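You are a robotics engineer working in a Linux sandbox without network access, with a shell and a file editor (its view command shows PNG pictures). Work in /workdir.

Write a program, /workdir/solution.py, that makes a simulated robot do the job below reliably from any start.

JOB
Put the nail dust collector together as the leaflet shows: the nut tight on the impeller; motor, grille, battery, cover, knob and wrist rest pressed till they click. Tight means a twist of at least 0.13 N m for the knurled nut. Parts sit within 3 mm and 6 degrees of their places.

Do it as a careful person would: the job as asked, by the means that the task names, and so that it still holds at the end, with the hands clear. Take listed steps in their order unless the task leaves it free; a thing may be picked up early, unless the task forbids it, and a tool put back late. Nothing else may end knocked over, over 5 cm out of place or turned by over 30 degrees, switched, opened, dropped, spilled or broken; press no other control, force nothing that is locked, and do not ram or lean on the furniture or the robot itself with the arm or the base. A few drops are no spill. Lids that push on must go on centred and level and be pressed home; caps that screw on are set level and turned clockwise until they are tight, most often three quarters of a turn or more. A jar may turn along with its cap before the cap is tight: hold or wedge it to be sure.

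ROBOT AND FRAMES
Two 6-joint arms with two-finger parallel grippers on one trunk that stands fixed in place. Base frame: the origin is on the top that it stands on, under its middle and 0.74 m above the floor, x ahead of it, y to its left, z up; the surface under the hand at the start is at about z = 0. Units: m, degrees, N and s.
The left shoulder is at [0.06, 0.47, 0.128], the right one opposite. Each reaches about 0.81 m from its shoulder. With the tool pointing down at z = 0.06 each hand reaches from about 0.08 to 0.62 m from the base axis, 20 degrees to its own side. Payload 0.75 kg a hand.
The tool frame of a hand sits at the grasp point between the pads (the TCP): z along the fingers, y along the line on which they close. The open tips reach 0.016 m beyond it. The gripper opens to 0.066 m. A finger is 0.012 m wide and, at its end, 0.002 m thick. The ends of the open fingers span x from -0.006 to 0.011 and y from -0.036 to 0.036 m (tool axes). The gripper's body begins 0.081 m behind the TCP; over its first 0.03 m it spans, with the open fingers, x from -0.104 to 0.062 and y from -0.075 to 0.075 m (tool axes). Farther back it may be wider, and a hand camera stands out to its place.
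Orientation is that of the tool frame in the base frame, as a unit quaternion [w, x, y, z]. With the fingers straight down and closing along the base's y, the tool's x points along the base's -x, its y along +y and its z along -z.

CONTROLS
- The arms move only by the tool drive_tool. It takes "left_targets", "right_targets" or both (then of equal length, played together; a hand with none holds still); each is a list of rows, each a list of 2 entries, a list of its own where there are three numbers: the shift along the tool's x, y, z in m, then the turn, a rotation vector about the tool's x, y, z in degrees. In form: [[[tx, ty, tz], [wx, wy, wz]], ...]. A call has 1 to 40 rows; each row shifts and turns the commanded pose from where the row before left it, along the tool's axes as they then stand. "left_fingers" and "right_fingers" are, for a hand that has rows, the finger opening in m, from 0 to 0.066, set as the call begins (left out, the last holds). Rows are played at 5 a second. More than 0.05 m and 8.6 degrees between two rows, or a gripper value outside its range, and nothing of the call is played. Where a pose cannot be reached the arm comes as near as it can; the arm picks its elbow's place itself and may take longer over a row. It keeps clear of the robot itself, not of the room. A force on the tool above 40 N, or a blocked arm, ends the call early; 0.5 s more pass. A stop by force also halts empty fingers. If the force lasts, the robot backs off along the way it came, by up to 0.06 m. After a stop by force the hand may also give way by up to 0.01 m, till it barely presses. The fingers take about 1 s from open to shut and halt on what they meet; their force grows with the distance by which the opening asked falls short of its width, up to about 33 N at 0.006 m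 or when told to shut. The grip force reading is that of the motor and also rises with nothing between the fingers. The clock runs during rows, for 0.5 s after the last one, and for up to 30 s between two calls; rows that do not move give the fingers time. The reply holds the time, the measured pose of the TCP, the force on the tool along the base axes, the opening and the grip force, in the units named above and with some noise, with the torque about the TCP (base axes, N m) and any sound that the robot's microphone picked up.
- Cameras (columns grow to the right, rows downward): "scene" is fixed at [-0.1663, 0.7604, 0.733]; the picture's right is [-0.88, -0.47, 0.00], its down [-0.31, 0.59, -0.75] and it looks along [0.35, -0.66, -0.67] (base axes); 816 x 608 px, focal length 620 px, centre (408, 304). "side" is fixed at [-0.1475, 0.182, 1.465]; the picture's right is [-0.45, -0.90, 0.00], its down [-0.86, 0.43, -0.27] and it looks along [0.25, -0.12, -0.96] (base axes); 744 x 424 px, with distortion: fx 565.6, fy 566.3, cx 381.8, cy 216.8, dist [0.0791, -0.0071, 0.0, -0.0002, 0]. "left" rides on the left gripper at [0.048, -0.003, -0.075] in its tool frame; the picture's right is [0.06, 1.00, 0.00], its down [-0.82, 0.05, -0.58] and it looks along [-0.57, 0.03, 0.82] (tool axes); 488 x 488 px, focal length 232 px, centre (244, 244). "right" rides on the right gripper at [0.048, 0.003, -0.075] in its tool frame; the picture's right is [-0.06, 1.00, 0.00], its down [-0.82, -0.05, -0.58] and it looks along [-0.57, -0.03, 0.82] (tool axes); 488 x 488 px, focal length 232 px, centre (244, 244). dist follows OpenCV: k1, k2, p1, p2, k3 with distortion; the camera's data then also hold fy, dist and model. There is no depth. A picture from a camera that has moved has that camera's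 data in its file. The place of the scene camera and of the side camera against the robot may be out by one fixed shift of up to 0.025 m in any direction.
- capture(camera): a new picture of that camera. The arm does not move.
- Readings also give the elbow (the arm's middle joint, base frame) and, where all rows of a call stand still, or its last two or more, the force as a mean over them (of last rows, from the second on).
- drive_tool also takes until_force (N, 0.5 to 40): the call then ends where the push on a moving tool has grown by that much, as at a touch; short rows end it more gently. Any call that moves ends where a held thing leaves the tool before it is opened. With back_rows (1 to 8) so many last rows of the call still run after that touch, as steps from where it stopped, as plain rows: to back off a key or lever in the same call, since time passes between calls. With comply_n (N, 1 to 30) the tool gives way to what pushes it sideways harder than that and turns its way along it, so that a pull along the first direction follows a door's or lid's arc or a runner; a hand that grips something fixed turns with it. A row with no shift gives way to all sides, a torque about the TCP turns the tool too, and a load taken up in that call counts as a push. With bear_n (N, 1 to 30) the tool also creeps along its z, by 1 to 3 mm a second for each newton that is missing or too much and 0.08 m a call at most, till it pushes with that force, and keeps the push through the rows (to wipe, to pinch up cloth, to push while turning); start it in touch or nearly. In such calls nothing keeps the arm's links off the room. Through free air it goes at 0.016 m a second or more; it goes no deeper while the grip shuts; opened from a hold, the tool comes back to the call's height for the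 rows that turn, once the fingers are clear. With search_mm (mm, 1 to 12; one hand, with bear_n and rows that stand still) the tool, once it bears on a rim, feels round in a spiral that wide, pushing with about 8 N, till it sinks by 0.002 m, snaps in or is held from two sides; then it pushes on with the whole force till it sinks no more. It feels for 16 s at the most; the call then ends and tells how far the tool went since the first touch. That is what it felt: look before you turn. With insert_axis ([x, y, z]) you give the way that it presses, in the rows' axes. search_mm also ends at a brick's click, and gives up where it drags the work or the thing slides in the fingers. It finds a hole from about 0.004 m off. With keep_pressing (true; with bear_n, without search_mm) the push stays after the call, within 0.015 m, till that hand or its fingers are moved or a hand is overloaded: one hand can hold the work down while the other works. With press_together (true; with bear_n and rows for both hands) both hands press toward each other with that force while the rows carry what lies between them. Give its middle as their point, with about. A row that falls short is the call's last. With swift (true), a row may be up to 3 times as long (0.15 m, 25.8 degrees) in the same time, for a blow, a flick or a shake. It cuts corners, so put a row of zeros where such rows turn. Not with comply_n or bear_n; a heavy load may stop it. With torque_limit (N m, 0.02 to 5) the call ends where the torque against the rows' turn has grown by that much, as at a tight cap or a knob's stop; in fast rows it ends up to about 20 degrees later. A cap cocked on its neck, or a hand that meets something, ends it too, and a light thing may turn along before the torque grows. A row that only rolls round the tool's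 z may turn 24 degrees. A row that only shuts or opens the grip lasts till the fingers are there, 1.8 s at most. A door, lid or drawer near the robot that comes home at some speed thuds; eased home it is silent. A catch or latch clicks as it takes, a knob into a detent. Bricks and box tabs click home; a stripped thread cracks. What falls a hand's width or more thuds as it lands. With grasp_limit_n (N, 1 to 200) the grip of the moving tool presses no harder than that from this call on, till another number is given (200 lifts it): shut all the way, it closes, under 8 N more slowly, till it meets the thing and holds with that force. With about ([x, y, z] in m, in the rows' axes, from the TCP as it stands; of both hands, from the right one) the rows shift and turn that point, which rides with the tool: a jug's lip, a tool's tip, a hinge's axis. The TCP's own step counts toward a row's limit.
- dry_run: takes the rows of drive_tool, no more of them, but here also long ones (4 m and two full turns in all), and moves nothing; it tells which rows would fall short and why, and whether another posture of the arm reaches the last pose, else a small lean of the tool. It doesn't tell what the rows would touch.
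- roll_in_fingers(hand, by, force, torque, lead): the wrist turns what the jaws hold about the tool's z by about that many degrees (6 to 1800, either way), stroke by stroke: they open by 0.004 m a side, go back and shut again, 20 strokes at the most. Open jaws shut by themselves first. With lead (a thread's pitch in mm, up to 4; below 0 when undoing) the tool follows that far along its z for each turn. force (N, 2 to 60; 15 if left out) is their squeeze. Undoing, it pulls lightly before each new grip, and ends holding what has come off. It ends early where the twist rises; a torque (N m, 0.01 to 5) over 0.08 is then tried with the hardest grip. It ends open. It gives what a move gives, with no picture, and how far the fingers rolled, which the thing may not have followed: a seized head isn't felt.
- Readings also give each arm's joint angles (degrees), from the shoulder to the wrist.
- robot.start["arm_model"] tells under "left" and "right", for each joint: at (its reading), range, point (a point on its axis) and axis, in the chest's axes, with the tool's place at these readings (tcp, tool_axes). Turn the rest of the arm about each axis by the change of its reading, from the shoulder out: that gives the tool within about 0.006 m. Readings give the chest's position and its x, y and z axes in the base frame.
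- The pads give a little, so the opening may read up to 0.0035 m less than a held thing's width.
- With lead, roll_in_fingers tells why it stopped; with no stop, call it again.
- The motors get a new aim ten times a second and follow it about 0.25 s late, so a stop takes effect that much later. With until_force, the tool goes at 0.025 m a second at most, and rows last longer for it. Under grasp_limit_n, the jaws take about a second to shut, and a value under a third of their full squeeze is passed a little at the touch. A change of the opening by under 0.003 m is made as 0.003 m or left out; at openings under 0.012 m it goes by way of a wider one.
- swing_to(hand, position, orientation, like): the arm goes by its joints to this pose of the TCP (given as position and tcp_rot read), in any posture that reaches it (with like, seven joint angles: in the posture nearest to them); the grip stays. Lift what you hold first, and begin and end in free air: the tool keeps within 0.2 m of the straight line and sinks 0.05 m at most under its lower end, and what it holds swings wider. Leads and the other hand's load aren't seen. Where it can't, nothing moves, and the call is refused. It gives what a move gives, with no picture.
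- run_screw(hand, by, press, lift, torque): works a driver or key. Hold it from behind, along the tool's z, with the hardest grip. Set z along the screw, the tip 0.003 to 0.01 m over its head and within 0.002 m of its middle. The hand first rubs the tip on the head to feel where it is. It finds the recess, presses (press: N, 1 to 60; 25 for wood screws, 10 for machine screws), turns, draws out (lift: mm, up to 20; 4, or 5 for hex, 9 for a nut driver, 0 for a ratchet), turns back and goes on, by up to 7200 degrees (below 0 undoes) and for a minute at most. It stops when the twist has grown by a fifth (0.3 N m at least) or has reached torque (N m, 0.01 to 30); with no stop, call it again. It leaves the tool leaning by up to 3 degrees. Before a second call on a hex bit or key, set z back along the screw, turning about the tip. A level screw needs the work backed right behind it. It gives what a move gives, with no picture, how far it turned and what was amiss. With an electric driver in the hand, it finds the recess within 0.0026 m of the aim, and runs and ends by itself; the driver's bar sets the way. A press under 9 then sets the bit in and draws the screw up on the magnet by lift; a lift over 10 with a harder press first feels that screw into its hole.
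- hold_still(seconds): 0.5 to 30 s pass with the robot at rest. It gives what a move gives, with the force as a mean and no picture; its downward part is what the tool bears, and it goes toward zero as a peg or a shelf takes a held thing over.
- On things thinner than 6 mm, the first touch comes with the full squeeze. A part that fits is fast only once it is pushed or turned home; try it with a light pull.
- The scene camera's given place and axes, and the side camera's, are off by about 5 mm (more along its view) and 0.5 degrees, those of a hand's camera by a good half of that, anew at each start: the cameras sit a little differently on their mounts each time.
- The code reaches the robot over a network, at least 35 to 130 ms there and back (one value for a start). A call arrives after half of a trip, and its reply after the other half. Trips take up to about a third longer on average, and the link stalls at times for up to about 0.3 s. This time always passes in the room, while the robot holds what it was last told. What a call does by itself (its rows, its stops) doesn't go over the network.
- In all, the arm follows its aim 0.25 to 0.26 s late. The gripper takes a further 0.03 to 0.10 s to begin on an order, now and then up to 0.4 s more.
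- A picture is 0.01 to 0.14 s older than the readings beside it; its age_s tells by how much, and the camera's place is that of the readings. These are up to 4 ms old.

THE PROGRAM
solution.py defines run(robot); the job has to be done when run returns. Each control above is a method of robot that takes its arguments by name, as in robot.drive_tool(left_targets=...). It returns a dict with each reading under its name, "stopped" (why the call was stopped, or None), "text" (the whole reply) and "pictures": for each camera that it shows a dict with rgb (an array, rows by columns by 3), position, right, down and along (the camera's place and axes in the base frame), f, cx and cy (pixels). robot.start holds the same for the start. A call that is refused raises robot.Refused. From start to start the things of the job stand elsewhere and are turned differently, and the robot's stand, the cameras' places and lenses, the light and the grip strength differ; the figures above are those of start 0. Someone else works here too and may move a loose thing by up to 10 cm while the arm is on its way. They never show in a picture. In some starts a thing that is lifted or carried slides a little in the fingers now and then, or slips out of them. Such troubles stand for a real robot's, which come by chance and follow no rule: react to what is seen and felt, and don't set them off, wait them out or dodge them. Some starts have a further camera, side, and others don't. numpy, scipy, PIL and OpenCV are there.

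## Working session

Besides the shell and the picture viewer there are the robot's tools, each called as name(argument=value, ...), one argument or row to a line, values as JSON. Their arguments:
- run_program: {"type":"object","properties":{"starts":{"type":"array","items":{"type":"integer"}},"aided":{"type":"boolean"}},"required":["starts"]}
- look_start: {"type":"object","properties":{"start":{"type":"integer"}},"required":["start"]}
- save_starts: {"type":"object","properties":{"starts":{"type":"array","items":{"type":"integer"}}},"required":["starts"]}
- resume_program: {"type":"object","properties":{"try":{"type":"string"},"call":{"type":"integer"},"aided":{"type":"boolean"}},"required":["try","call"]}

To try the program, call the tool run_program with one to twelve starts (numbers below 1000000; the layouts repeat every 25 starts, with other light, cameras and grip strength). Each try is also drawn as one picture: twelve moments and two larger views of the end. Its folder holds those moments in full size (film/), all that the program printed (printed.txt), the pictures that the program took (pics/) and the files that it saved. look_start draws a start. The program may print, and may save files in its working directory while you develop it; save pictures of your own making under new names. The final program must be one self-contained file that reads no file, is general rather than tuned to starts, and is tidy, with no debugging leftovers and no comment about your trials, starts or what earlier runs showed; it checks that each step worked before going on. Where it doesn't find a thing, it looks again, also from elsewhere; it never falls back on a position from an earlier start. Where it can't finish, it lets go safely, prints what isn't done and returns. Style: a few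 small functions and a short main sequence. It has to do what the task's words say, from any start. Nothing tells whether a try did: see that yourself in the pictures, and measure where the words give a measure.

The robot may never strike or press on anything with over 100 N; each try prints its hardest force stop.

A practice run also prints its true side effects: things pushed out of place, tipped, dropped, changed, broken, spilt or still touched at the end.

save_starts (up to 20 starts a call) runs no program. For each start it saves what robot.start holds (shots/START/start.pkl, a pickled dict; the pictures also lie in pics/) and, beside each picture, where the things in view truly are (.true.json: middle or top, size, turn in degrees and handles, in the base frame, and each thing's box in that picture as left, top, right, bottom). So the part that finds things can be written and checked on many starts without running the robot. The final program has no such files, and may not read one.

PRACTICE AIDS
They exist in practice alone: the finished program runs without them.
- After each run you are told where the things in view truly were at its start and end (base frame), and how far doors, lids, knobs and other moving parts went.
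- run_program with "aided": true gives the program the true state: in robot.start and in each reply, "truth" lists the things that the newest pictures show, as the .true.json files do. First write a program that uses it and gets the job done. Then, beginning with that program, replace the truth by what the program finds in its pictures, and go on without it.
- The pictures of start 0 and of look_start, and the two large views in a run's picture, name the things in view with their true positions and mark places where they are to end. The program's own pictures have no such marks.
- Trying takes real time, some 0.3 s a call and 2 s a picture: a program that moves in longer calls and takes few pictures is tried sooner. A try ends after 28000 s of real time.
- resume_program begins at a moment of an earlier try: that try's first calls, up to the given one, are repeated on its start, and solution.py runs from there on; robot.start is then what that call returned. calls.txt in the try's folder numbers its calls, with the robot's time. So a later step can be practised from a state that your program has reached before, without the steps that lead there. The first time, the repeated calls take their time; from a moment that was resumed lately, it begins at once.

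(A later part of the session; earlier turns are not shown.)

```bash
cd /workdir && cat src/a_geo.py src/b_parts.py src/c_arm.py
```

```text
"""Puts the nail dust collector together with two arms and their hand cameras.

Lengths are in mm, poses are 4x4 matrices in the base frame, joint angles are in radians.
"""
import itertools
from collections import namedtuple
from contextlib import suppress
from dataclasses import dataclass
from functools import lru_cache

import cv2
import numpy as np
from numpy.linalg import inv, norm
from scipy.optimize import least_squares
from scipy.spatial.transform import Rotation

X, Y, Z = np.eye(3)
DEG = np.pi / 180
DOWN = np.diag([-1.0, 1.0, -1.0, 1.0])


# ---------------------------------------------------------------- geometry

def pose(position=(0, 0, 0), rotation=np.eye(3)):
    matrix = np.eye(4)
    matrix[:3, :3], matrix[:3, 3] = rotation, position
    return matrix


def twist(vector):
    """The pose made of a shift and a rotation vector."""
    return pose(vector[:3], cv2.Rodrigues(np.array(vector[3:], float))[0])


def untwist(matrix):
    return np.r_[matrix[:3, 3], Rotation.from_matrix(matrix[:3, :3]).as_rotvec()]


def turn(axis, degrees):
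    return twist(np.r_[0, 0, 0, axis * degrees * DEG])


def at(x=0.0, y=0.0, z=0.0, yaw=0.0):
    return pose((x, y, z)) @ turn(Z, yaw)


def apply(matrix, points):
    return points @ matrix[:3, :3].T + matrix[:3, 3]


def heading(vector):
    return np.arctan2(vector[1], vector[0]) / DEG


def gap(start, goal):
    """The shift and the turn from one pose to another, along the base axes."""
    return np.r_[goal[:3, 3] - start[:3, 3], untwist(goal @ inv(start))[3:]]


def spread(shift, degrees):
    """Six standard deviations from those of the shift and of the turn."""
    return np.r_[np.ones(3) * shift, np.ones(3) * degrees * DEG]


def box(a, b, z0, z1, r=0.0, x=0.0, y=0.0, soft=0.0):
    """An upright prism with the half sides a and b, the corner radius r and rims of the radius soft."""
    return x, y, a, b, r, z0, z1, soft


def disc(r, z0, z1, x=0.0, y=0.0):
    return box(r, r, z0, z1, r, x, y)


def distance(prism, points):
    def corner(u, v, r):
        return np.hypot(np.maximum(u + r, 0), np.maximum(v + r, 0)) + np.minimum(np.maximum(u, v) + r, 0) - r

    x, y, a, b, r, z0, z1, soft = prism
    side = corner(np.abs(points[..., 0] - x) - a, np.abs(points[..., 1] - y) - b, r)
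    return corner(side, np.maximum(z0 - points[..., 2], points[..., 2] - z1), soft)


def line(start, end, count):
    """Edge samples along a line: rows of a point and a direction."""
    start, end = np.array(start, float), np.array(end, float)
    points = start + np.outer((np.arange(count) + 0.5) / count, end - start)
    return np.c_[points, np.tile((end - start) / norm(end - start), (count, 1))]


def rim(prism, z, step):
    """Edge samples round a prism at the height z."""
    x, y, a, b, r = prism[:5]
    corners = np.array([(a - r, b - r, 0), (r - a, b - r, 0), (r - a, r - b, 0), (a - r, r - b, 0)]) + (x, y, z)
    samples = []
    for k, (corner, following) in enumerate(zip(corners, np.roll(corners, -1, 0))):
        count = round(r * np.pi / 2 / step)
        angle = (k + (np.arange(count) + 0.5) / max(count, 1)) * np.pi / 2
        out = np.c_[np.cos(angle), np.sin(angle), 0 * angle]
        samples.append(np.c_[corner + r * out, np.cross(Z, out)])
        out = r * turn(Z, 90 * k + 90)[:3, 0]
        if norm(following - corner) > 1:
            samples.append(line(corner + out, following + out, max(1, int(norm(following - corner) / step))))
    return np.vstack(samples)


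def moved(matrix, samples):
    return np.c_[apply(matrix, samples[:, :3]), samples[:, 3:] @ matrix[:3, :3].T]


class Shape:
    """Prisms less hollows, with the edges and the round walls that show in a picture.

    Each wall is a disc and the frame that it stands in. Blanks are parts of another colour.
    """

    def __init__(self, solids, edges, hollows=(), walls=(), blanks=()):
        self.solids, self.edges, self.hollows, self.walls, self.blanks = solids, np.vstack(edges), hollows, walls, blanks
        self.radius = max(np.hypot(abs(x) + a - r, abs(y) + b - r) + r for x, y, a, b, r, *_ in solids)

    def distance(self, points):
        result = np.min([distance(solid, points) for solid in self.solids], 0)
        for hollow in self.hollows:
            result = np.maximum(result, -distance(hollow, points))
        return result

    def outline(self, eye):
        """The edges and, as seen from the eye, the flanks of the round walls."""
        samples = [self.edges]
        for (x, y, r, _, _, z0, z1, _), frame in self.walls:
            towards = apply(inv(frame), eye)[:2] - (x, y)
            half = np.arccos(min(1, r / norm(towards))) / DEG
            for angle in heading(towards) + np.array([half, -half]):
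                foot = (x, y, 0) + r * turn(Z, angle)[:3, 0]
                samples.append(moved(frame, line(foot + z0 * Z, foot + z1 * Z, int(np.clip((z1 - z0) / 2, 2, 30)))))
        return np.vstack(samples)


# ---------------------------------------------------------------- the kit

WELL, BAY, SHAFT, PEGS = (-20.15, 30.0), (-2.1, -71.2), (-69.0, -71.0), (71.0, 0.0)


def housing_shape():
    body, bay = box(95, 105, 3, 69, 7.5), box(35.7, 19.7, 40, 99, 0, *BAY)
    recess, tray = box(67.2, 67.2, 61, 99, 0, *WELL), box(63.2, 63.2, 45.6, 99, 0, *WELL)
    well, seat = disc(57.8, 11, 99, *WELL), box(16.7, 16.7, 5, 99, 0, *WELL)
    pins = [disc(3, 69, 80, *SHAFT), disc(4, 69, 81, PEGS[0], -60), disc(4, 69, 81, PEGS[0], 60)]
    edges = [rim(body, 69, 7), rim(body, 3, 14), rim(recess, 69, 9), rim(bay, 69, 7),
             rim(well, 45.6, 10), rim(well, 11, 10), rim(seat, 11, 6)]
    edges += [rim(box(3, 3, 0, 0, 0, WELL[0], WELL[1] + y), 5, 6) for y in (-8, 8)]
    return Shape([body, *pins], edges, [recess, tray, well, seat, bay])


def leaflet_shape(lean=153):
    steps = [box(95 - k * lean / 16, 210, 0, 33 * k + 33, 0, 95 + k * lean / 16, 0) for k in range(8)]
    corners = [(0, -210, 0), (0, 210, 0), (lean, 210, 265), (lean, -210, 265)]
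    return Shape(steps, [line(corners[k - 1], corners[k], 25) for k in range(4)])


def motor_shape(a=16, t=6, r=14.5, h=18, s=2.2):
    plate, can, shaft = box(a, a, 0, t), disc(r, t, h), disc(s, h, 40)
    corners = [line((x, y, 0), (x, y, t), 2) for x in (a, -a) for y in (a, -a)]
    return Shape([plate, can, shaft], [rim(plate, 0, 3), rim(plate, t, 3), rim(can, h, 3), rim(shaft, 40, 3), *corners],
                 walls=[(can, at()), (shaft, at())])


def impeller_shape(r=51.65, t=2, hub=11.7, hole=3.25):
    plate, boss = disc(r, 0, t), disc(hub, t, 12)
    return Shape([plate, boss], [rim(plate, t, 5), rim(boss, 12, 2.5), rim(disc(hole, 0, 12), 12, 1.5)])


def nut_shape(top=11.38, r=11.75, hole=3.25):
    return Shape([disc(top, 0, 9)], [rim(disc(top, 0, 9), 9, 2), rim(disc(hole, 0, 9), 9, 1.5), rim(disc(r, 0, 9), 0, 3)])


def filter_shape(a=62.5, t=13, inner=57.35, bar=3.95, r=8.6):
    frame, knob = box(a, a, 0, t), disc(r, t, 26)
    panes = [box((inner - bar) / 2, inner, -1, t + 0.1, 0, side * (inner + bar) / 2) for side in (1, -1)]
    return Shape([frame, knob], [rim(frame, t, 5), rim(frame, 0, 9), rim(knob, 26, 2.5), *(rim(p, t, 7) for p in panes)],
                 blanks=panes)


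def grille_shape(a=66.5, t=5, inner=59.7, r=16.45):
    frame, knob = box(a, a, 0, t), disc(r, t, 17)
    return Shape([frame, knob], [rim(frame, t, 5), rim(frame, 0, 9), rim(box(inner, inner, 0, t), t, 7), rim(knob, 17, 3)])


def block_shape(a, b, h, r):
    body = box(a, b, 0, h, r)
    return Shape([body], [rim(body, h, 3), rim(body, 0, 4)])


def knob_shape(top=11.1, r=11.8, h=14.8):
    return Shape([disc(top, 0, h)], [rim(disc(top, 0, h), h, 2), rim(disc(r, 0, h), 0, 3)], walls=[(disc(r, 1, h - 3), at())])


def rest_shape(a=92, b=19, h=13, r=8):
    """A cushion: all of its edges are rounded, so that only their flanks show."""
    walls = [(disc(r, r - w, w - r, i * (u - r), j * (v - r)), at(z=h) @ frame) for i in (1, -1) for j in (1, -1)
             for u, v, w, frame in ((a, b, h, at()), (h, b, a, turn(Y, 90)), (a, h, b, turn(X, 90)))]
    core = [rim(box(a - r - 1, b - r - 1, 0, 0), z, 8) for z in (1.5, 2 * h - 1.5)]
    return Shape([box(a, b, 0, 2 * h, r, soft=r)], core, walls=walls)


@dataclass
class Lie:
    """One way in which a thing can lie on the table."""
    levels: tuple  # two heights between which its plan stays the same
    period: float  # the turn after which it looks the same, 0 if it is round
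    poses: tuple = (at(),)  # the poses that it may have then, the usual one first


@dataclass
class Thing:
    """Something on the table, with all that is needed to find it, hold it and fit it."""
    name: str
    shape: Shape
    colour: tuple  # ranges of red over green, blue over green and brightness, in logs against the table
    lies: list
    width: float = 0.0  # between the fingers
    grip: float = 0.0  # height of the fingertips over its foot
    seat: np.ndarray = None  # its pose in the housing
    entry: float = 0.0  # how far over its seat it meets its guide
    sunk: float = 0.0  # how far over its seat it stays at most when it is lowered into that
    clicks: bool = True
    round: bool = True  # the fingers may take it from any side
    place: np.ndarray = None  # its pose as last seen

    def footing(self):
        """How it lies, and the frame that it lies on."""
        lie, body = max(((lie, body) for lie in self.lies for body in lie.poses), key=lambda way: way[1][2, :3] @ self.place[2, :3])
        return lie, self.place @ inv(body)

    def aloft(self):
        """Whether it lies on something other than the table."""
        return self.footing()[1][2, 3] > 6


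ANY = (-9, 9)
WHITE, METAL = ((0.11, 0.36), (-0.03, 0.2), (-0.9, 9)), ((0.09, 0.36), (-0.01, 0.3), ANY)
GREY, MINT = ((0.06, 0.36), (0.04, 0.3), (-9, 0.1)), ((-0.1, 0.12), (-0.05, 0.16), (0.1, 9))
ORANGE, BRASS = ((0.6, 9), (-9, -0.2), ANY), ((0.1, 0.62), (-9, -0.1), ANY)
BLUE, GREEN, PINK = ((-9, 0.05), (0.22, 9), ANY), ((-9, -0.11), (-9, 0.05), ANY), ((0.38, 9), (-0.05, 0.45), ANY)


def kit():
    on_its_shaft = [at(-9, 0, 21.4) @ turn(Y, 119.2) @ turn(Z, roll) for roll in (0, 11, -11, 22, -22)]
    on_its_side = Lie((15, 15), 360, (at(-12, 0, 16.4) @ turn(Y, 94.4), *on_its_shaft))
    return [
        Thing("housing", housing_shape(), WHITE, [Lie((5, 67), 360)]),
        Thing("leaflet", leaflet_shape(), WHITE, [Lie((0, 1), 360)]),
        Thing("motor", motor_shape(), METAL, [on_its_side, Lie((2, 8), 90)], 29, 9, at(*WELL, 6), 5, 4),
        Thing("impeller", impeller_shape(), ORANGE, [Lie((0, 3), 0)], 23.4, 4.5, at(*WELL, 24), 22, 18, clicks=False),
        Thing("nut", nut_shape(), BRASS, [Lie((2, 8), 0)], 24, 2, at(*WELL, 36), 10, 10, clicks=False),
        Thing("filter", filter_shape(), BLUE, [Lie((12, 12), 180)], 17.2, 15.5, at(*WELL, 49), 15, 4, clicks=False),
        Thing("grille", grille_shape(), GREY, [Lie((2, 5), 90)], 32.9, 7.5, at(*WELL, 64), 5, 2),
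        Thing("battery", block_shape(34.8, 18.6, 42, 1), GREEN, [Lie((4, 40), 180)], 38, 32.5, at(*BAY, 40), 29, 20, round=False),
        Thing("cover", block_shape(38.5, 22.5, 16, 3), MINT, [Lie((15, 15), 180)], 45, 4, at(*BAY, 70), 12, 7, round=False),
        Thing("knob", knob_shape(), METAL, [Lie((3, 14), 0)], 24, 4, at(*SHAFT, 70), 11, 7),
        Thing("rest", rest_shape(), PINK, [Lie((6, 20), 180)], 38, 6, at(*PEGS, 70, 90), 11, 6, round=False),
    ]


def fixture_shape():
    """The robot's own post and the feet of its arms, with the room that it keeps round its shoulders."""
    pole = [disc(22, z, z + 25, -0.33 * (z - 88)) for z in range(100, 500, 25)]
    feet = [prism for y in (470, -470)
            for prism in (disc(106, 0, 25, 60, y), box(80, 70, 0, 60, 0, -60, y), disc(70, 0, 70, 60, y), disc(92, 70, 170, 60, y))]
    return Shape([disc(50, 0, 60), disc(33, 0, 105), *pole, *feet], [np.zeros((0, 6))])


# ---------------------------------------------------------------- arms

JOINTS = [0, 1, 3, 4, 5, 6]
BAND = np.array([0.28, 0.45, 0.3, 0.15, 0.18, 0.15]) * DEG
STIFFNESS = np.array([1.0, 3.6, 3.8, 0.5, 1.2, 0.17]) * 1000 / DEG
RUN_UP = np.array([0.9, -1.8, -1.6, 1.4, 1.4, 1.4]) * DEG
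GRAIN = spread(0.1, 0.01)
STILL = [[0, 0, 0], [0, 0, 0]]
OPEN, TIPS = 66.0, 15.5


class Failure(Exception):
    """A step that did not work."""


class GiveUp(Exception):
    """Something that another try would not mend."""


def camera_pose(picture):
    axes = Rotation.from_matrix(np.c_[picture["right"], picture["down"], picture["along"]])
    return pose(np.array(picture["position"]) * 1000, axes.as_matrix())


class Arm:
    """One arm. A joint truly stands at its reading plus an offset, and trails its aim by
    a bias and by the dead band of its friction; both are allowed for in every move."""

    def __init__(self, robot, side):
        self.robot, self.side, self.heard = robot, side, ""
        model, chest = robot.start["arm_model"][side], np.array(robot.start["chest position"])
        self.q0 = np.radians(model["at"])[JOINTS]
        self.limits = np.radians(model["range"])[JOINTS]
        self.pivots = (np.array(model["point"])[JOINTS] + chest) * 1000
        self.axes = np.array([axis / norm(axis) for axis in np.array(model["axis"])[JOINTS]])
        rotation = Rotation.from_matrix(np.transpose(model["tool_axes"])).as_matrix()
        self.tool0 = pose((model["tcp"] + chest) * 1000, rotation)
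        self.clockwise = np.sign(self.tool0[:3, 2] @ self.axes[5])
        self.mount = inv(self.tool0) @ camera_pose(robot.start["pictures"][side])
        self.offset, self.bias = np.zeros(6), np.zeros(6)
        self.hue = self.load = self.grip = None
        self.read(robot.start)
        self.aim, self.excess = self.q.copy(), np.eye(4)

    @property
    def tool(self):
        return self.forward(self.q + self.offset)

    def chain(self, q):
        """The tool's pose at these joint angles, and its Jacobian."""
        link, axes, pivots = np.eye(4), [], []
        for axis, pivot, angle in zip(self.axes, self.pivots, q - self.q0):
            axes.append(link[:3, :3] @ axis)
            pivots.append(apply(link, pivot))
            rotation = cv2.Rodrigues(axis * angle)[0]
            link = link @ pose(pivot - rotation @ pivot, rotation)
        tool = link @ self.tool0
        return tool, np.c_[np.cross(axes, tool[:3, 3] - np.array(pivots)), axes].T

    def forward(self, q):
        return self.chain(q)[0]

    def inverse(self, goal, q):
        """The joint angles near q that put the tool at the goal, or None."""
        for _ in range(30):
            tool, jacobian = self.chain(q)
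            error = gap(tool, goal)
            if np.abs(error / spread(0.003, 0.001)).max() < 1:
                return q
            step = np.linalg.solve(jacobian.T @ jacobian + 1e-5 * np.eye(6), jacobian.T @ error)
            q = q + step * min(1, 0.5 / np.abs(step).max())
        return None

    def bearing(self, point):
        return heading(point[:2] - self.pivots[0, :2])

    def posture(self, goal):
        """Joint readings that reach the goal well within the arm's limits, or None."""
        wrist = apply(goal, -200 * Z)
        if not 170 < norm(wrist - self.pivots[1]) < 598:
            return None
        q = np.radians([0.0, 0, 80, 0, 90, 0])
        q[0] = (self.bearing(wrist) - self.bearing(self.forward(q)[:3, 3])) * DEG * self.axes[0, 2]
        tool, jacobian = self.chain(q)
        q[5] = gap(tool, goal)[3:] @ jacobian[3:, 5]
        q = self.inverse(goal, q)
        if q is None:
            return None
        q = (q - self.offset + np.pi) % (2 * np.pi) - np.pi
        inside = (q > self.limits[:, 0] + 4 * DEG).all() and (q < self.limits[:, 1] - 4 * DEG).all()
        return q if inside and abs(q[3]) < 100 * DEG and q[4] > 12 * DEG else None

    def read(self, reply):
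        w, x, y, z = reply[self.side + "_tcp_rot"]
        tool = pose(np.array(reply[self.side + "_position"]) * 1000, Rotation.from_quat([x, y, z, w]).as_matrix())
        angles = np.radians(reply[self.side + "_joint angles"])[JOINTS]
        q = self.inverse(tool, angles)
        self.q = angles if q is None else q
        self.opening = reply[self.side + "_width"] * 1000
        self.squeeze, self.force = reply[self.side + "_grip_force"], reply[self.side + "_ft_force"]
        self.torque = reply[self.side + "_wrist_torque"][2]
        self.heard += reply.get("heard") or ""
        self.reply = reply  #dev

    def drive(self, rows, opening=None, squeeze=200, **options):
        """Plays rows and tells whether they ran to their end. Unless they feel for something, they have to."""
        feeling = bool(options)
        options[self.side + "_targets"] = rows
        if opening is not None:
            options.update({self.side + "_fingers": float(np.clip(opening, 0, OPEN)) / 1000, "grasp_limit_n": squeeze})
        reply = self.robot.drive_tool(**options)
        self.read(reply)
        if not reply["stopped"] and "out of reach" not in reply["text"]:
            return True
        self.aim = self.q.copy()
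        if feeling:
            return False
        if self.load and "left the tool" in (reply["stopped"] or ""):
            self.lose()
        raise Failure(f"the {self.side} arm was held up")

    def lose(self):
        self.load.place = self.load = None
        raise Failure("it slipped out of the fingers")

    def play(self, aims, rest=1, **options):
        """Leads the commanded pose through these joint aims. The robot rounds each row; the next makes up for it."""
        rows = []
        for aim in aims:
            step = gap(self.forward(self.aim), self.forward(aim))
            parts = 1 + int(max(norm(step[:3]) / 45, norm(step[3:]) / DEG / 8.3))
            for q in np.linspace(self.aim, aim, parts + 1)[1:]:
                wanted = inv(self.forward(self.aim) @ self.excess) @ self.forward(q)
                step = np.round(untwist(wanted) / GRAIN) * GRAIN
                rows.append((step / spread(1000, 1)).round(4).reshape(2, 3).tolist())
                self.aim, self.excess = q, inv(wanted) @ twist(step)
        rows += [STILL] * rest
        return all(self.drive(rows[k:k + 40], **options) for k in range(0, len(rows), 40))

    def follow(self, path, learn=1.0, **options):
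        """Takes the joints through these readings and learns so much of their bias from it."""
        aims, aim, last, way = [], self.q + self.bias, self.q, np.zeros(6)
        for q in path:
            moving = np.abs(q - last) > 0.01 * DEG
            way = np.where(moving, np.sign(q - last), way)
            aim = np.where(moving, q + self.bias + way * BAND, aim)
            last = np.where(moving, q, last)
            aims.append(aim)
        swept = np.ptp([self.q, *path], axis=0) > 2.5 * BAND
        if not self.play(aims, **options):
            return False
        miss = path[-1] - self.q
        bias = self.bias + learn * miss * (swept | (np.abs(miss) > 2 * BAND))
        self.bias = np.clip(bias, -1.2 * DEG, 1.2 * DEG)
        self.aim = self.aim + self.bias - bias
        return True

    def trace(self, tools, **options):
        """Takes the tool through these poses."""
        q, path = self.q + self.offset, []
        for tool in tools:
            q = self.inverse(tool, q)
            if q is None:
                raise Failure(f"it is out of the {self.side} arm's reach")
            path.append(q - self.offset)
        return self.follow(path, **options)

    def ramp(self, start, end, stride=32):
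        """Joint readings from start to end, one a row, eased in and out."""
        poses = [self.forward(q) for q in np.linspace(start, end, 9)]
        steps = np.array([gap(a, b) for a, b in zip(poses, poses[1:])])
        rows = 8 * max(norm(steps[:, :3], axis=1).max() / stride, norm(steps[:, 3:], axis=1).max() / DEG / 7)
        speed = np.r_[0.3, 0.7, np.ones(int(rows)), 0.6, 0.3, 0.1] if rows > 1 else np.array([0.7, 0.3])
        return [start + share * (end - start) for share in np.cumsum(speed) / speed.sum()]

    def straight(self, goal, stride=12, **options):
        """Moves the tool along a straight line."""
        start, step = self.tool, gap(self.tool, goal)
        speed = np.r_[0.5, np.ones(int(max(norm(step[:3]) / stride, norm(step[3:]) / DEG / 4))), 0.6, 0.35, 0.2, 0.1]
        self.trace([pose(start[:3, 3] + share * step[:3], (twist(share * step) @ start)[:3, :3])
                    for share in np.cumsum(speed) / speed.sum()], **options)

    def levers(self, grip):
        """The Jacobian of the frame at grip in the tool."""
        tool, jacobian = self.chain(self.q + self.offset)
        jacobian[:3] += np.cross(jacobian[3:].T, tool[:3, :3] @ grip[:3, 3]).T
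        return jacobian

    def settle(self, goal, near, grip=np.eye(4), over=0.0):
        """Brings the frame at grip so high over the goal that the shoulder alone would lower it there.

        Gives the number of steps that it took.
        """
        for steps in range(12):
            jacobian = self.levers(grip)
            swing = jacobian[:, 1] / jacobian[2, 1]
            error = gap(self.tool @ grip, goal) + over * swing
            rest = error - error[2] * swing
            if norm(error[:3]) > 12 or norm(error[3:]) > 4 * DEG:
                self.straight(at(z=over) @ goal @ inv(grip))
            elif norm(rest[:2]) > 2 + near or abs(error[2]) > 1.5 + near or norm(rest[3:5]) > (0.6 + near / 2) * DEG:
                self.nudge(np.linalg.solve(jacobian, error))
            elif norm(rest[:2]) > near or abs(rest[5]) > 0.7 * near * DEG:
                step = np.linalg.solve(jacobian[[0, 1, 5], 3:], rest[[0, 1, 5]])
                self.shake(np.r_[0, 0, 0, step * (np.abs(step) > 0.17 * near * DEG)])
            else:
                break
        return steps

    def shake(self, step):
        """A finer step still: the joints swing to and fro and come to rest in the middle of their dead band."""
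        goal, moving = self.q + step, step != 0
        self.play([goal + self.bias + swing * DEG * moving for swing in (1.3, -1.1, 0.9, -0.7, 0.5, -0.3, 0)])
        self.bias = self.bias + 0.4 * moving * (goal - self.q)

    def dip(self, depth):
        """Lowers the tool by the shoulder alone, so that no other joint slips."""
        step = np.eye(6)[1] * depth / -self.levers(np.eye(4))[2, 1]
        self.follow([self.q + share * step for share in (0.3, 0.6, 0.85, 1)], 0)

    def nudge(self, step):
        """A step so small that the joints would stick: they take a run-up from above."""
        self.follow([self.q + step + share * RUN_UP * (step != 0) for share in (1, 0.75, 0.5, 0.3, 0.15, 0.05, 0)], 0.6)

    def sink_to(self, height):
        """Shifts the shoulder's aim on till the fingertips are at this height."""
        for _ in range(4):
            miss = apply(self.tool, TIPS * Z)[2] - height
            if abs(miss) > 1.2 and self.force[2] < 8:
                step = np.eye(6)[1] * miss / -self.levers(at(z=TIPS))[2, 1]
                self.play([self.aim + step / 2, self.aim + step])

    def lead(self, force):
        """How far each aim has to lead its joint for the fingertips to push straight down with this force."""
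        return -force * self.levers(at(z=TIPS))[2] / STIFFNESS

    def push(self, force):
        """Pushes down and eases off again."""
        lead = self.lead(force - np.clip(self.force[2], 0, 8))
        self.play([self.aim + share * lead for share in (0.3, 0.55, 0.75, 0.9, 1, 1, 1, 0.6, 0.2, 0)])

    def feel_round(self, force):
        """Bears down and searches for a way in; a stop on force then takes the push off."""
        way = self.tool[:3, :3].T @ (at(yaw=self.bearing(self.tool[:3, 3])) @ turn(Y, 10))[:3, :3] @ -Z
        if self.drive([STILL] * 15, bear_n=force, insert_axis=way.tolist(), search_mm=2.5):
            self.drive([[(way * 0.004).tolist(), [0, 0, 0]]] * 10, until_force=0.5)

    def rolled(self, aim, degrees):
        """The aim with the hand rolled to this angle, clockwise."""
        return np.r_[aim[:5], self.clockwise * degrees * DEG]

    def fingers(self, opening, squeeze=200):
        self.drive([STILL] * (3 if abs(opening - self.opening) < 16 else 6), opening, squeeze)

    def look(self):
        reply = self.robot.capture(camera=self.side)
        self.heard += reply.get("heard") or ""
        return View(self, reply["pictures"][self.side])
```

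```bash
cd /workdir && cat src/d_see.py src/e_find.py
```

```text
# ---------------------------------------------------------------- seeing

FINGER = np.array([(16.9, 21.9, -28.5), (8.75, 0.07, 15.5), (-1.6, 0, 15.5), (-26.3, 6.9, -52.5)])
STEPS = np.r_[1:10, 10:40:2, 40:140:3]


def sample(image, pixels, blend=cv2.INTER_LINEAR):
    pixels = np.asarray(pixels, np.float32)
    return cv2.remap(image, pixels[..., 0], pixels[..., 1], blend)


class View:
    """A picture of a hand camera with the posture that it was taken in."""

    def __init__(self, arm, picture):
        self.arm, self.q, self.opening, self.rgb = arm, arm.q.copy(), arm.opening, picture["rgb"]
        self.focal, self.centre = picture["f"], np.array([picture["cx"], picture["cy"]]) - 0.5
        self.free = self.mask()

    @property
    @lru_cache(2)
    def soft(self):
        return cv2.GaussianBlur(np.float32(self.rgb), (0, 0), 0.7)

    @property
    @lru_cache(2)
    def light(self):
        return cv2.GaussianBlur(np.float32((np.arange(256) / 255) ** 2.2)[self.rgb], (0, 0), 0.7)

    @property
    def tint(self):
        """Logs of red over green, of blue over green and of green."""
        return cv2.transform(np.log(self.soft + 6), np.float32([(1, -1, 0), (0, -1, 1), (0, 1, 0)]))

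    @property
    def tool(self):
        return self.arm.forward(self.q + self.arm.offset)

    @property
    def camera(self):
        return self.tool @ self.arm.mount

    def project(self, points):
        """Pixels of points that are given in the camera's frame."""
        return points[..., :2] / np.maximum(points[..., 2:], 1) * self.focal + self.centre

    def mask(self):
        """1 where the picture is clear of its border and of the fingers."""
        free = np.zeros(self.rgb.shape[:2], np.uint8)
        free[3:-12, 3:-3] = 1
        for side in (1, -1):
            corners = (FINGER + Y * self.opening / 2) * (1, side, 1)
            back, top, tip, inner = self.project(apply(inv(self.arm.mount), corners))
            knee = top + (back - top) * min(1, (15 + self.opening ** 2 / 60) / (back - top)[1])
            foot = tip + 2 * (inner - tip)
            corners = np.int32([knee, top, tip, foot, foot + (side * 600, 0), knee + (side * 600, 0)])
            cv2.fillPoly(free, [corners], 0)
            cv2.polylines(free, [corners], True, 0, 7)
        return free.astype(np.float32)

    def normals(self, samples):
        pixels = self.project(samples[:, :3])
        along = self.project(samples[:, :3] + 0.1 * samples[:, 3:]) - pixels
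        along /= norm(along, axis=1, keepdims=True) + 1e-9
        return pixels, along[:, ::-1] * (1, -1)

    def profile(self, image, pixels, normals, steps, blend=cv2.INTER_LINEAR):
        """The change of colour across edges, at these steps along their normals."""
        spots = pixels[:, None] + normals[:, None] * steps[..., None]
        along = normals[:, None, ::-1] * (-1.5, 1.5)
        values = sum(sample(image, spots + k * along, blend) for k in (-1, 0, 1)) / 3
        return values[:, 2:] - values[:, :-2]

    def edges(self, samples, reach, faint):
        """For edge samples in the camera's frame: the edges found, their normals and weights."""
        pixels, normals = self.normals(samples)
        steps = np.arange(-reach - 1, reach + 1.1, 0.5)
        change = norm(self.profile(self.soft, pixels, normals, steps[None]), axis=2) / np.sqrt(3)
        peaks = change[:, 1:-1] * (change[:, 1:-1] >= np.maximum(np.maximum(change[:, 2:], change[:, :-2]), faint))
        best = (np.sqrt(peaks) * np.exp(-1.4 * (steps[2:-2] / reach) ** 2)).argmax(1)
        strength, offset = peaks[np.arange(len(peaks)), best], steps[2:-2][best]
        for _ in range(2):
            slope = self.profile(self.light, pixels, normals, offset[:, None] + np.arange(-2, 3), cv2.INTER_CUBIC)
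            a, b, c = (slope * slope[:, 1:2]).sum(2).T
            offset = offset + np.clip(0.5 * (a - c) / np.minimum(a - 2 * b + c, -1e-9), -0.7, 0.7)
        return pixels + normals * offset[:, None], normals, np.minimum(strength, 12) / 12

    def grain(self, blur):
        """A map of the direction of the edges, as the cosine and sine of twice its angle."""
        u, v = (cv2.Sobel(self.soft, cv2.CV_32F, *order, scale=1 / 8) for order in ((1, 0), (0, 1)))
        uu, vv, uv = (u * u).mean(2), (v * v).mean(2), (u * v).mean(2)
        weight = self.free / np.sqrt((uu + vv + 4) * (uu + vv + 60))
        return cv2.GaussianBlur(np.dstack([(uu - vv) * weight, 2 * uv * weight]), (0, 0), blur)

    def visible(self, shape, place, others=()):
        """The edge samples of a shape that neither it, the others nor the fingers hide."""
        camera = self.camera
        samples = shape.outline(apply(inv(place), camera[:3, 3]))
        samples = samples[sample(self.free, self.project(apply(inv(camera) @ place, samples[None, :, :3])))[0] > 0.9]
        if not len(samples):
            return samples
        points = apply(place, samples[:, :3])
        rays = camera[:3, 3] - points
        trail = points[:, None] + (rays / norm(rays, axis=1, keepdims=True))[:, None] * STEPS[:, None]
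        seen = shape.distance(apply(inv(place), trail)).min(1) > -0.1
        for other, other_place in others:
            if other.distance(apply(inv(other_place), trail[::8, ::4])).min() < 30:
                seen &= other.distance(apply(inv(other_place), trail[:, 3:])).min(1) > 1.2
        return samples[seen]


def refine(view, samples, frame, slack, x, reaches, faint=2.0):
    """Draws edge samples, given in a frame, onto the picture's edges by a twist x of that frame.

    Gives the twist and the share of the samples that came to lie on an edge.
    """
    to_camera = inv(view.camera) @ frame
    for reach in reaches:
        found, normals, weight = view.edges(moved(to_camera @ twist(x), samples), reach, faint)
        noise = 0.3 + 0.15 * reach ** 1.3
        for _ in range(4):
            local = apply(twist(x), samples[:, :3])
            points = apply(to_camera, local)
            miss = ((view.project(points) - found) * normals).sum(1)
            depth = np.maximum(points[:, 2:], 1)
            pull = np.c_[normals, -(normals * points[:, :2]).sum(1) / depth[:, 0]] * view.focal / depth
            pull = pull @ to_camera[:3, :3]
            jacobian = np.c_[pull, np.cross(local - x[:3], pull)]
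            weighted = jacobian.T * weight / (noise ** 2 + (2 * miss) ** 2)
            x = x - np.linalg.solve(weighted @ jacobian + np.diag(slack ** -2), weighted @ miss + x / slack ** 2)
    return x, np.mean(np.sqrt(weight) * np.exp(-(miss / 0.9) ** 2))


def guesses(view, samples, frame, slack, count):
    """The few distinct twists within the slack that put most samples on edges."""
    to_camera = inv(view.camera) @ frame
    twists = np.random.default_rng(0).uniform(-2, 2, (2000, 6)) * slack
    turned = Rotation.from_rotvec(twists[:, 3:]).as_matrix() @ samples[:, :3].T
    pixels = view.project(apply(to_camera, turned.transpose(0, 2, 1) + twists[:, None, :3]))
    u, v = view.normals(moved(to_camera, samples))[1].T
    score = (sample(view.grain(1.5), pixels) * np.c_[u * u - v * v, 2 * u * v]).sum((1, 2))
    for _ in range(count):
        best = score.argmax()
        yield twists[best]
        score[norm(pixels - pixels[best], axis=2).mean(1) < 3] = -np.inf


def fit(view, shape, frame, slack, body=np.eye(4), others=(), enough=0.25):
    """Fits a shape that lies near frame @ body; the slack is along the frame's axes.

    Gives its pose and how well it matches, from 0 to 1; less if not enough of its edges show.
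    """
    samples = moved(body, view.visible(shape, frame @ body, others))
    if len(samples) < 12:
        return frame @ body, 0.0
    starts = [np.zeros(6), *guesses(view, samples, frame, slack, 4)]
    x = max((refine(view, samples, frame, slack, x, (6, 4, 3, 2)) for x in starts), key=lambda r: r[1])[0]
    samples = moved(body, view.visible(shape, frame @ twist(x) @ body, others))
    if len(samples) < 12:
        return frame @ body, 0.0
    x, match = refine(view, samples, frame, slack, x, (3, 2, 2))
    return frame @ twist(x) @ body, match * min(1, len(samples) / len(shape.edges) / enough)


def fit_mount(view):
    """Finds where the camera truly sits on the hand, from the open fingers in its picture."""
    half = np.vstack([line(*FINGER[:2], 20)[5:-1], line(*FINGER[1:3], 7)[2:-2], line(*FINGER[2:], 20)[1:-4]])
    half[:, 1] += view.opening / 2
    samples = moved(inv(view.arm.mount), np.r_[half, half * (1, -1, 1, 1, -1, 1)])
    x, match = refine(view, samples, view.camera, spread(3, 0.3), np.zeros(6), (22, 16, 10, 6, 4, 3, 2), faint=6)
    return view.arm.mount @ inv(twist(x)), match


# ---------------------------------------------------------------- finding

CELL = 2.0
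TABLE = ((260, 0), (440, 680))
Found = namedtuple("Found", "place match sure")


def trust(view):
    """How much each pixel tells about the table: most when it is near and straight below."""
    camera, (rows, columns) = np.float32(view.camera), view.free.shape
    u = np.float32((np.arange(columns) - view.centre[0]) / view.focal)
    v = np.float32((np.arange(rows) - view.centre[1]) / view.focal)[:, None]
    steep = np.maximum(-(u * camera[2, 0] + v * camera[2, 1] + camera[2, 2]) / np.sqrt(1 + u * u + v * v) - 0.4, 0)
    return view.free * (steep * 300 / camera[2, 3]) ** 2


def from_above(view, image, z, area):
    """The image laid onto a level plane; rows run along x and columns along y."""
    (x, y), (a, b) = area
    to_camera = inv(view.camera) @ at(x - a, y - b, z)
    lens = np.c_[np.eye(3)[:, :2] * view.focal, (*view.centre, 1)]
    warp = lens @ (to_camera[:3, [1, 0, 3]] * (CELL, CELL, 1))
    return cv2.warpPerspective(image, warp, (int(2 * b / CELL), int(2 * a / CELL)),
                               flags=cv2.WARP_INVERSE_MAP | cv2.INTER_LINEAR)


def table_hue(views):
    """The table's colour in these pictures of one camera: the commonest there."""
    hues = np.vstack([view.tint[trust(view) > 0.05][::7, :2] for view in views])
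    hue = np.percentile(hues, 35, axis=0)
    for _ in range(10):
        hue = hues[norm(hues - hue, axis=1) < 0.06].mean(0)
    return hue


def likeness(view, colour):
    """From 0 to 1, how well each pixel fits the colour."""
    tint = view.tint
    some = tint[::4, ::4][view.free[::4, ::4] > 0]
    table = norm(some[:, :2] - view.arm.hue, axis=1) < 0.06
    zero = (*view.arm.hue, np.median(some[table if table.sum() > 20 else ..., 2]))
    result = 1
    for channel, origin, (low, high), blur in zip(cv2.split(tint), zero, colour, (0.08, 0.08, 0.8)):
        channel = channel - np.float32(origin)
        result = result * np.clip(0.5 + np.minimum(channel - low, high - channel) / blur, 0, 1)
    return result


def stencils(thing, lie, yaw):
    """The thing's plan and a ring round it, each with a sum of 1."""
    half = int(thing.shape.radius / CELL) + 12
    steps = np.arange(-half, half + 1) * CELL
    points = np.dstack(np.meshgrid(steps, steps, np.mean(lie.levels), indexing="ij"))
    points = apply(inv(at(yaw=yaw) @ lie.poses[0]), points)
    outer = np.min([distance(solid, points) for solid in thing.shape.solids], 0)
    plan = np.all([outer < 0] + [distance(blank, points) > 0 for blank in thing.shape.blanks], 0)
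    ring = (outer > 1.5) & (outer < 10)
    return np.float32(plan / plan.sum()), np.float32(ring / ring.sum())


def candidates(views, thing, lie, area, others, height=0):
    """Places in the area where the thing's colour fills its plan, the best first, with their scores."""
    seen = weight = 0
    for view in views:
        image = np.dstack([likeness(view, thing.colour), trust(view)])
        low, high = (from_above(view, image, height + z, area) for z in lie.levels)
        like, trusted = cv2.split(np.minimum(low, high))
        seen, weight = seen + like * trusted, weight + trusted
    maps = np.dstack([seen, weight]) / (weight[..., None] + 0.01)
    yaws = np.arange(0, max(lie.period, 1), 10)
    score = []
    for yaw in yaws:
        plan, ring = (cv2.filter2D(maps, -1, stencil, borderType=cv2.BORDER_CONSTANT)
                      for stencil in stencils(thing, lie, yaw))
        score.append(plan[..., 0] / (plan[..., 1] * 0.7 + 0.3) - (ring[..., 0] + 0.02) / (ring[..., 1] + 0.02))
    score = np.array(score)
    points = np.dstack([*np.indices(weight.shape), 0 * weight]) * CELL + np.r_[np.subtract(*area), height + 7]
    for shape, place in others:
        score[:, shape.distance(apply(inv(place), points)) < 6] = 0
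    while score.max() > 0.12:
        k, *cell = np.unravel_index(score.argmax(), score.shape)
        spot = points[*cell]
        yield at(*spot[:2], height, yaws[k]), score[k, *cell]
        alike = np.abs((yaws - yaws[k] + lie.period / 2) % max(lie.period, 1) - lie.period / 2) < 35
        score[alike[:, None, None] & (norm(points - spot, axis=2) < 10 + thing.shape.radius / 2)] = 0


def best_views(views, shape, place, others):
    """The two views that show most of the shape from near and from above."""
    def worth(view):
        ray = view.camera[:3, 3] - place[:3, 3]
        return len(view.visible(shape, place, others)) * (ray[2] / norm(ray)) ** 2 / norm(ray)
    return sorted(sorted(views, key=lambda view: norm(view.camera[:2, 3] - place[:2, 3]))[:10], key=worth)[:-3:-1]


def fit_lie(view, thing, lie, frame, slack, others):
    """Fits the thing in each pose of this lie; gives the best."""
    return max((fit(view, thing.shape, frame, slack, body, others) for body in lie.poses), key=lambda found: found[1])


def locate(views, thing, area, others, heights=(0,)):
    """Finds the thing, lying at one of these heights, by its colour and then by its edges."""
    best = Found(None, 0.0, 0.0)
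    for lie, height in itertools.product(thing.lies, heights):
        slack = spread((4, 4, 4), (5, 5, 5)) if height else spread((4, 4, 2), (0.5, 0.5, 5))
        for frame, score in itertools.islice(candidates(views, thing, lie, area, others, height), 2 if height else 6):
            if score * 0.8 <= best.sure:
                break
            for view in best_views(views, thing.shape, frame @ lie.poses[0], others):
                place, match = fit_lie(view, thing, lie, frame, slack, others)
                best = max(best, Found(place, match, score * match ** 2), key=lambda found: found.sure)
                if not 0.25 < match < 0.7:
                    break
    return best
```

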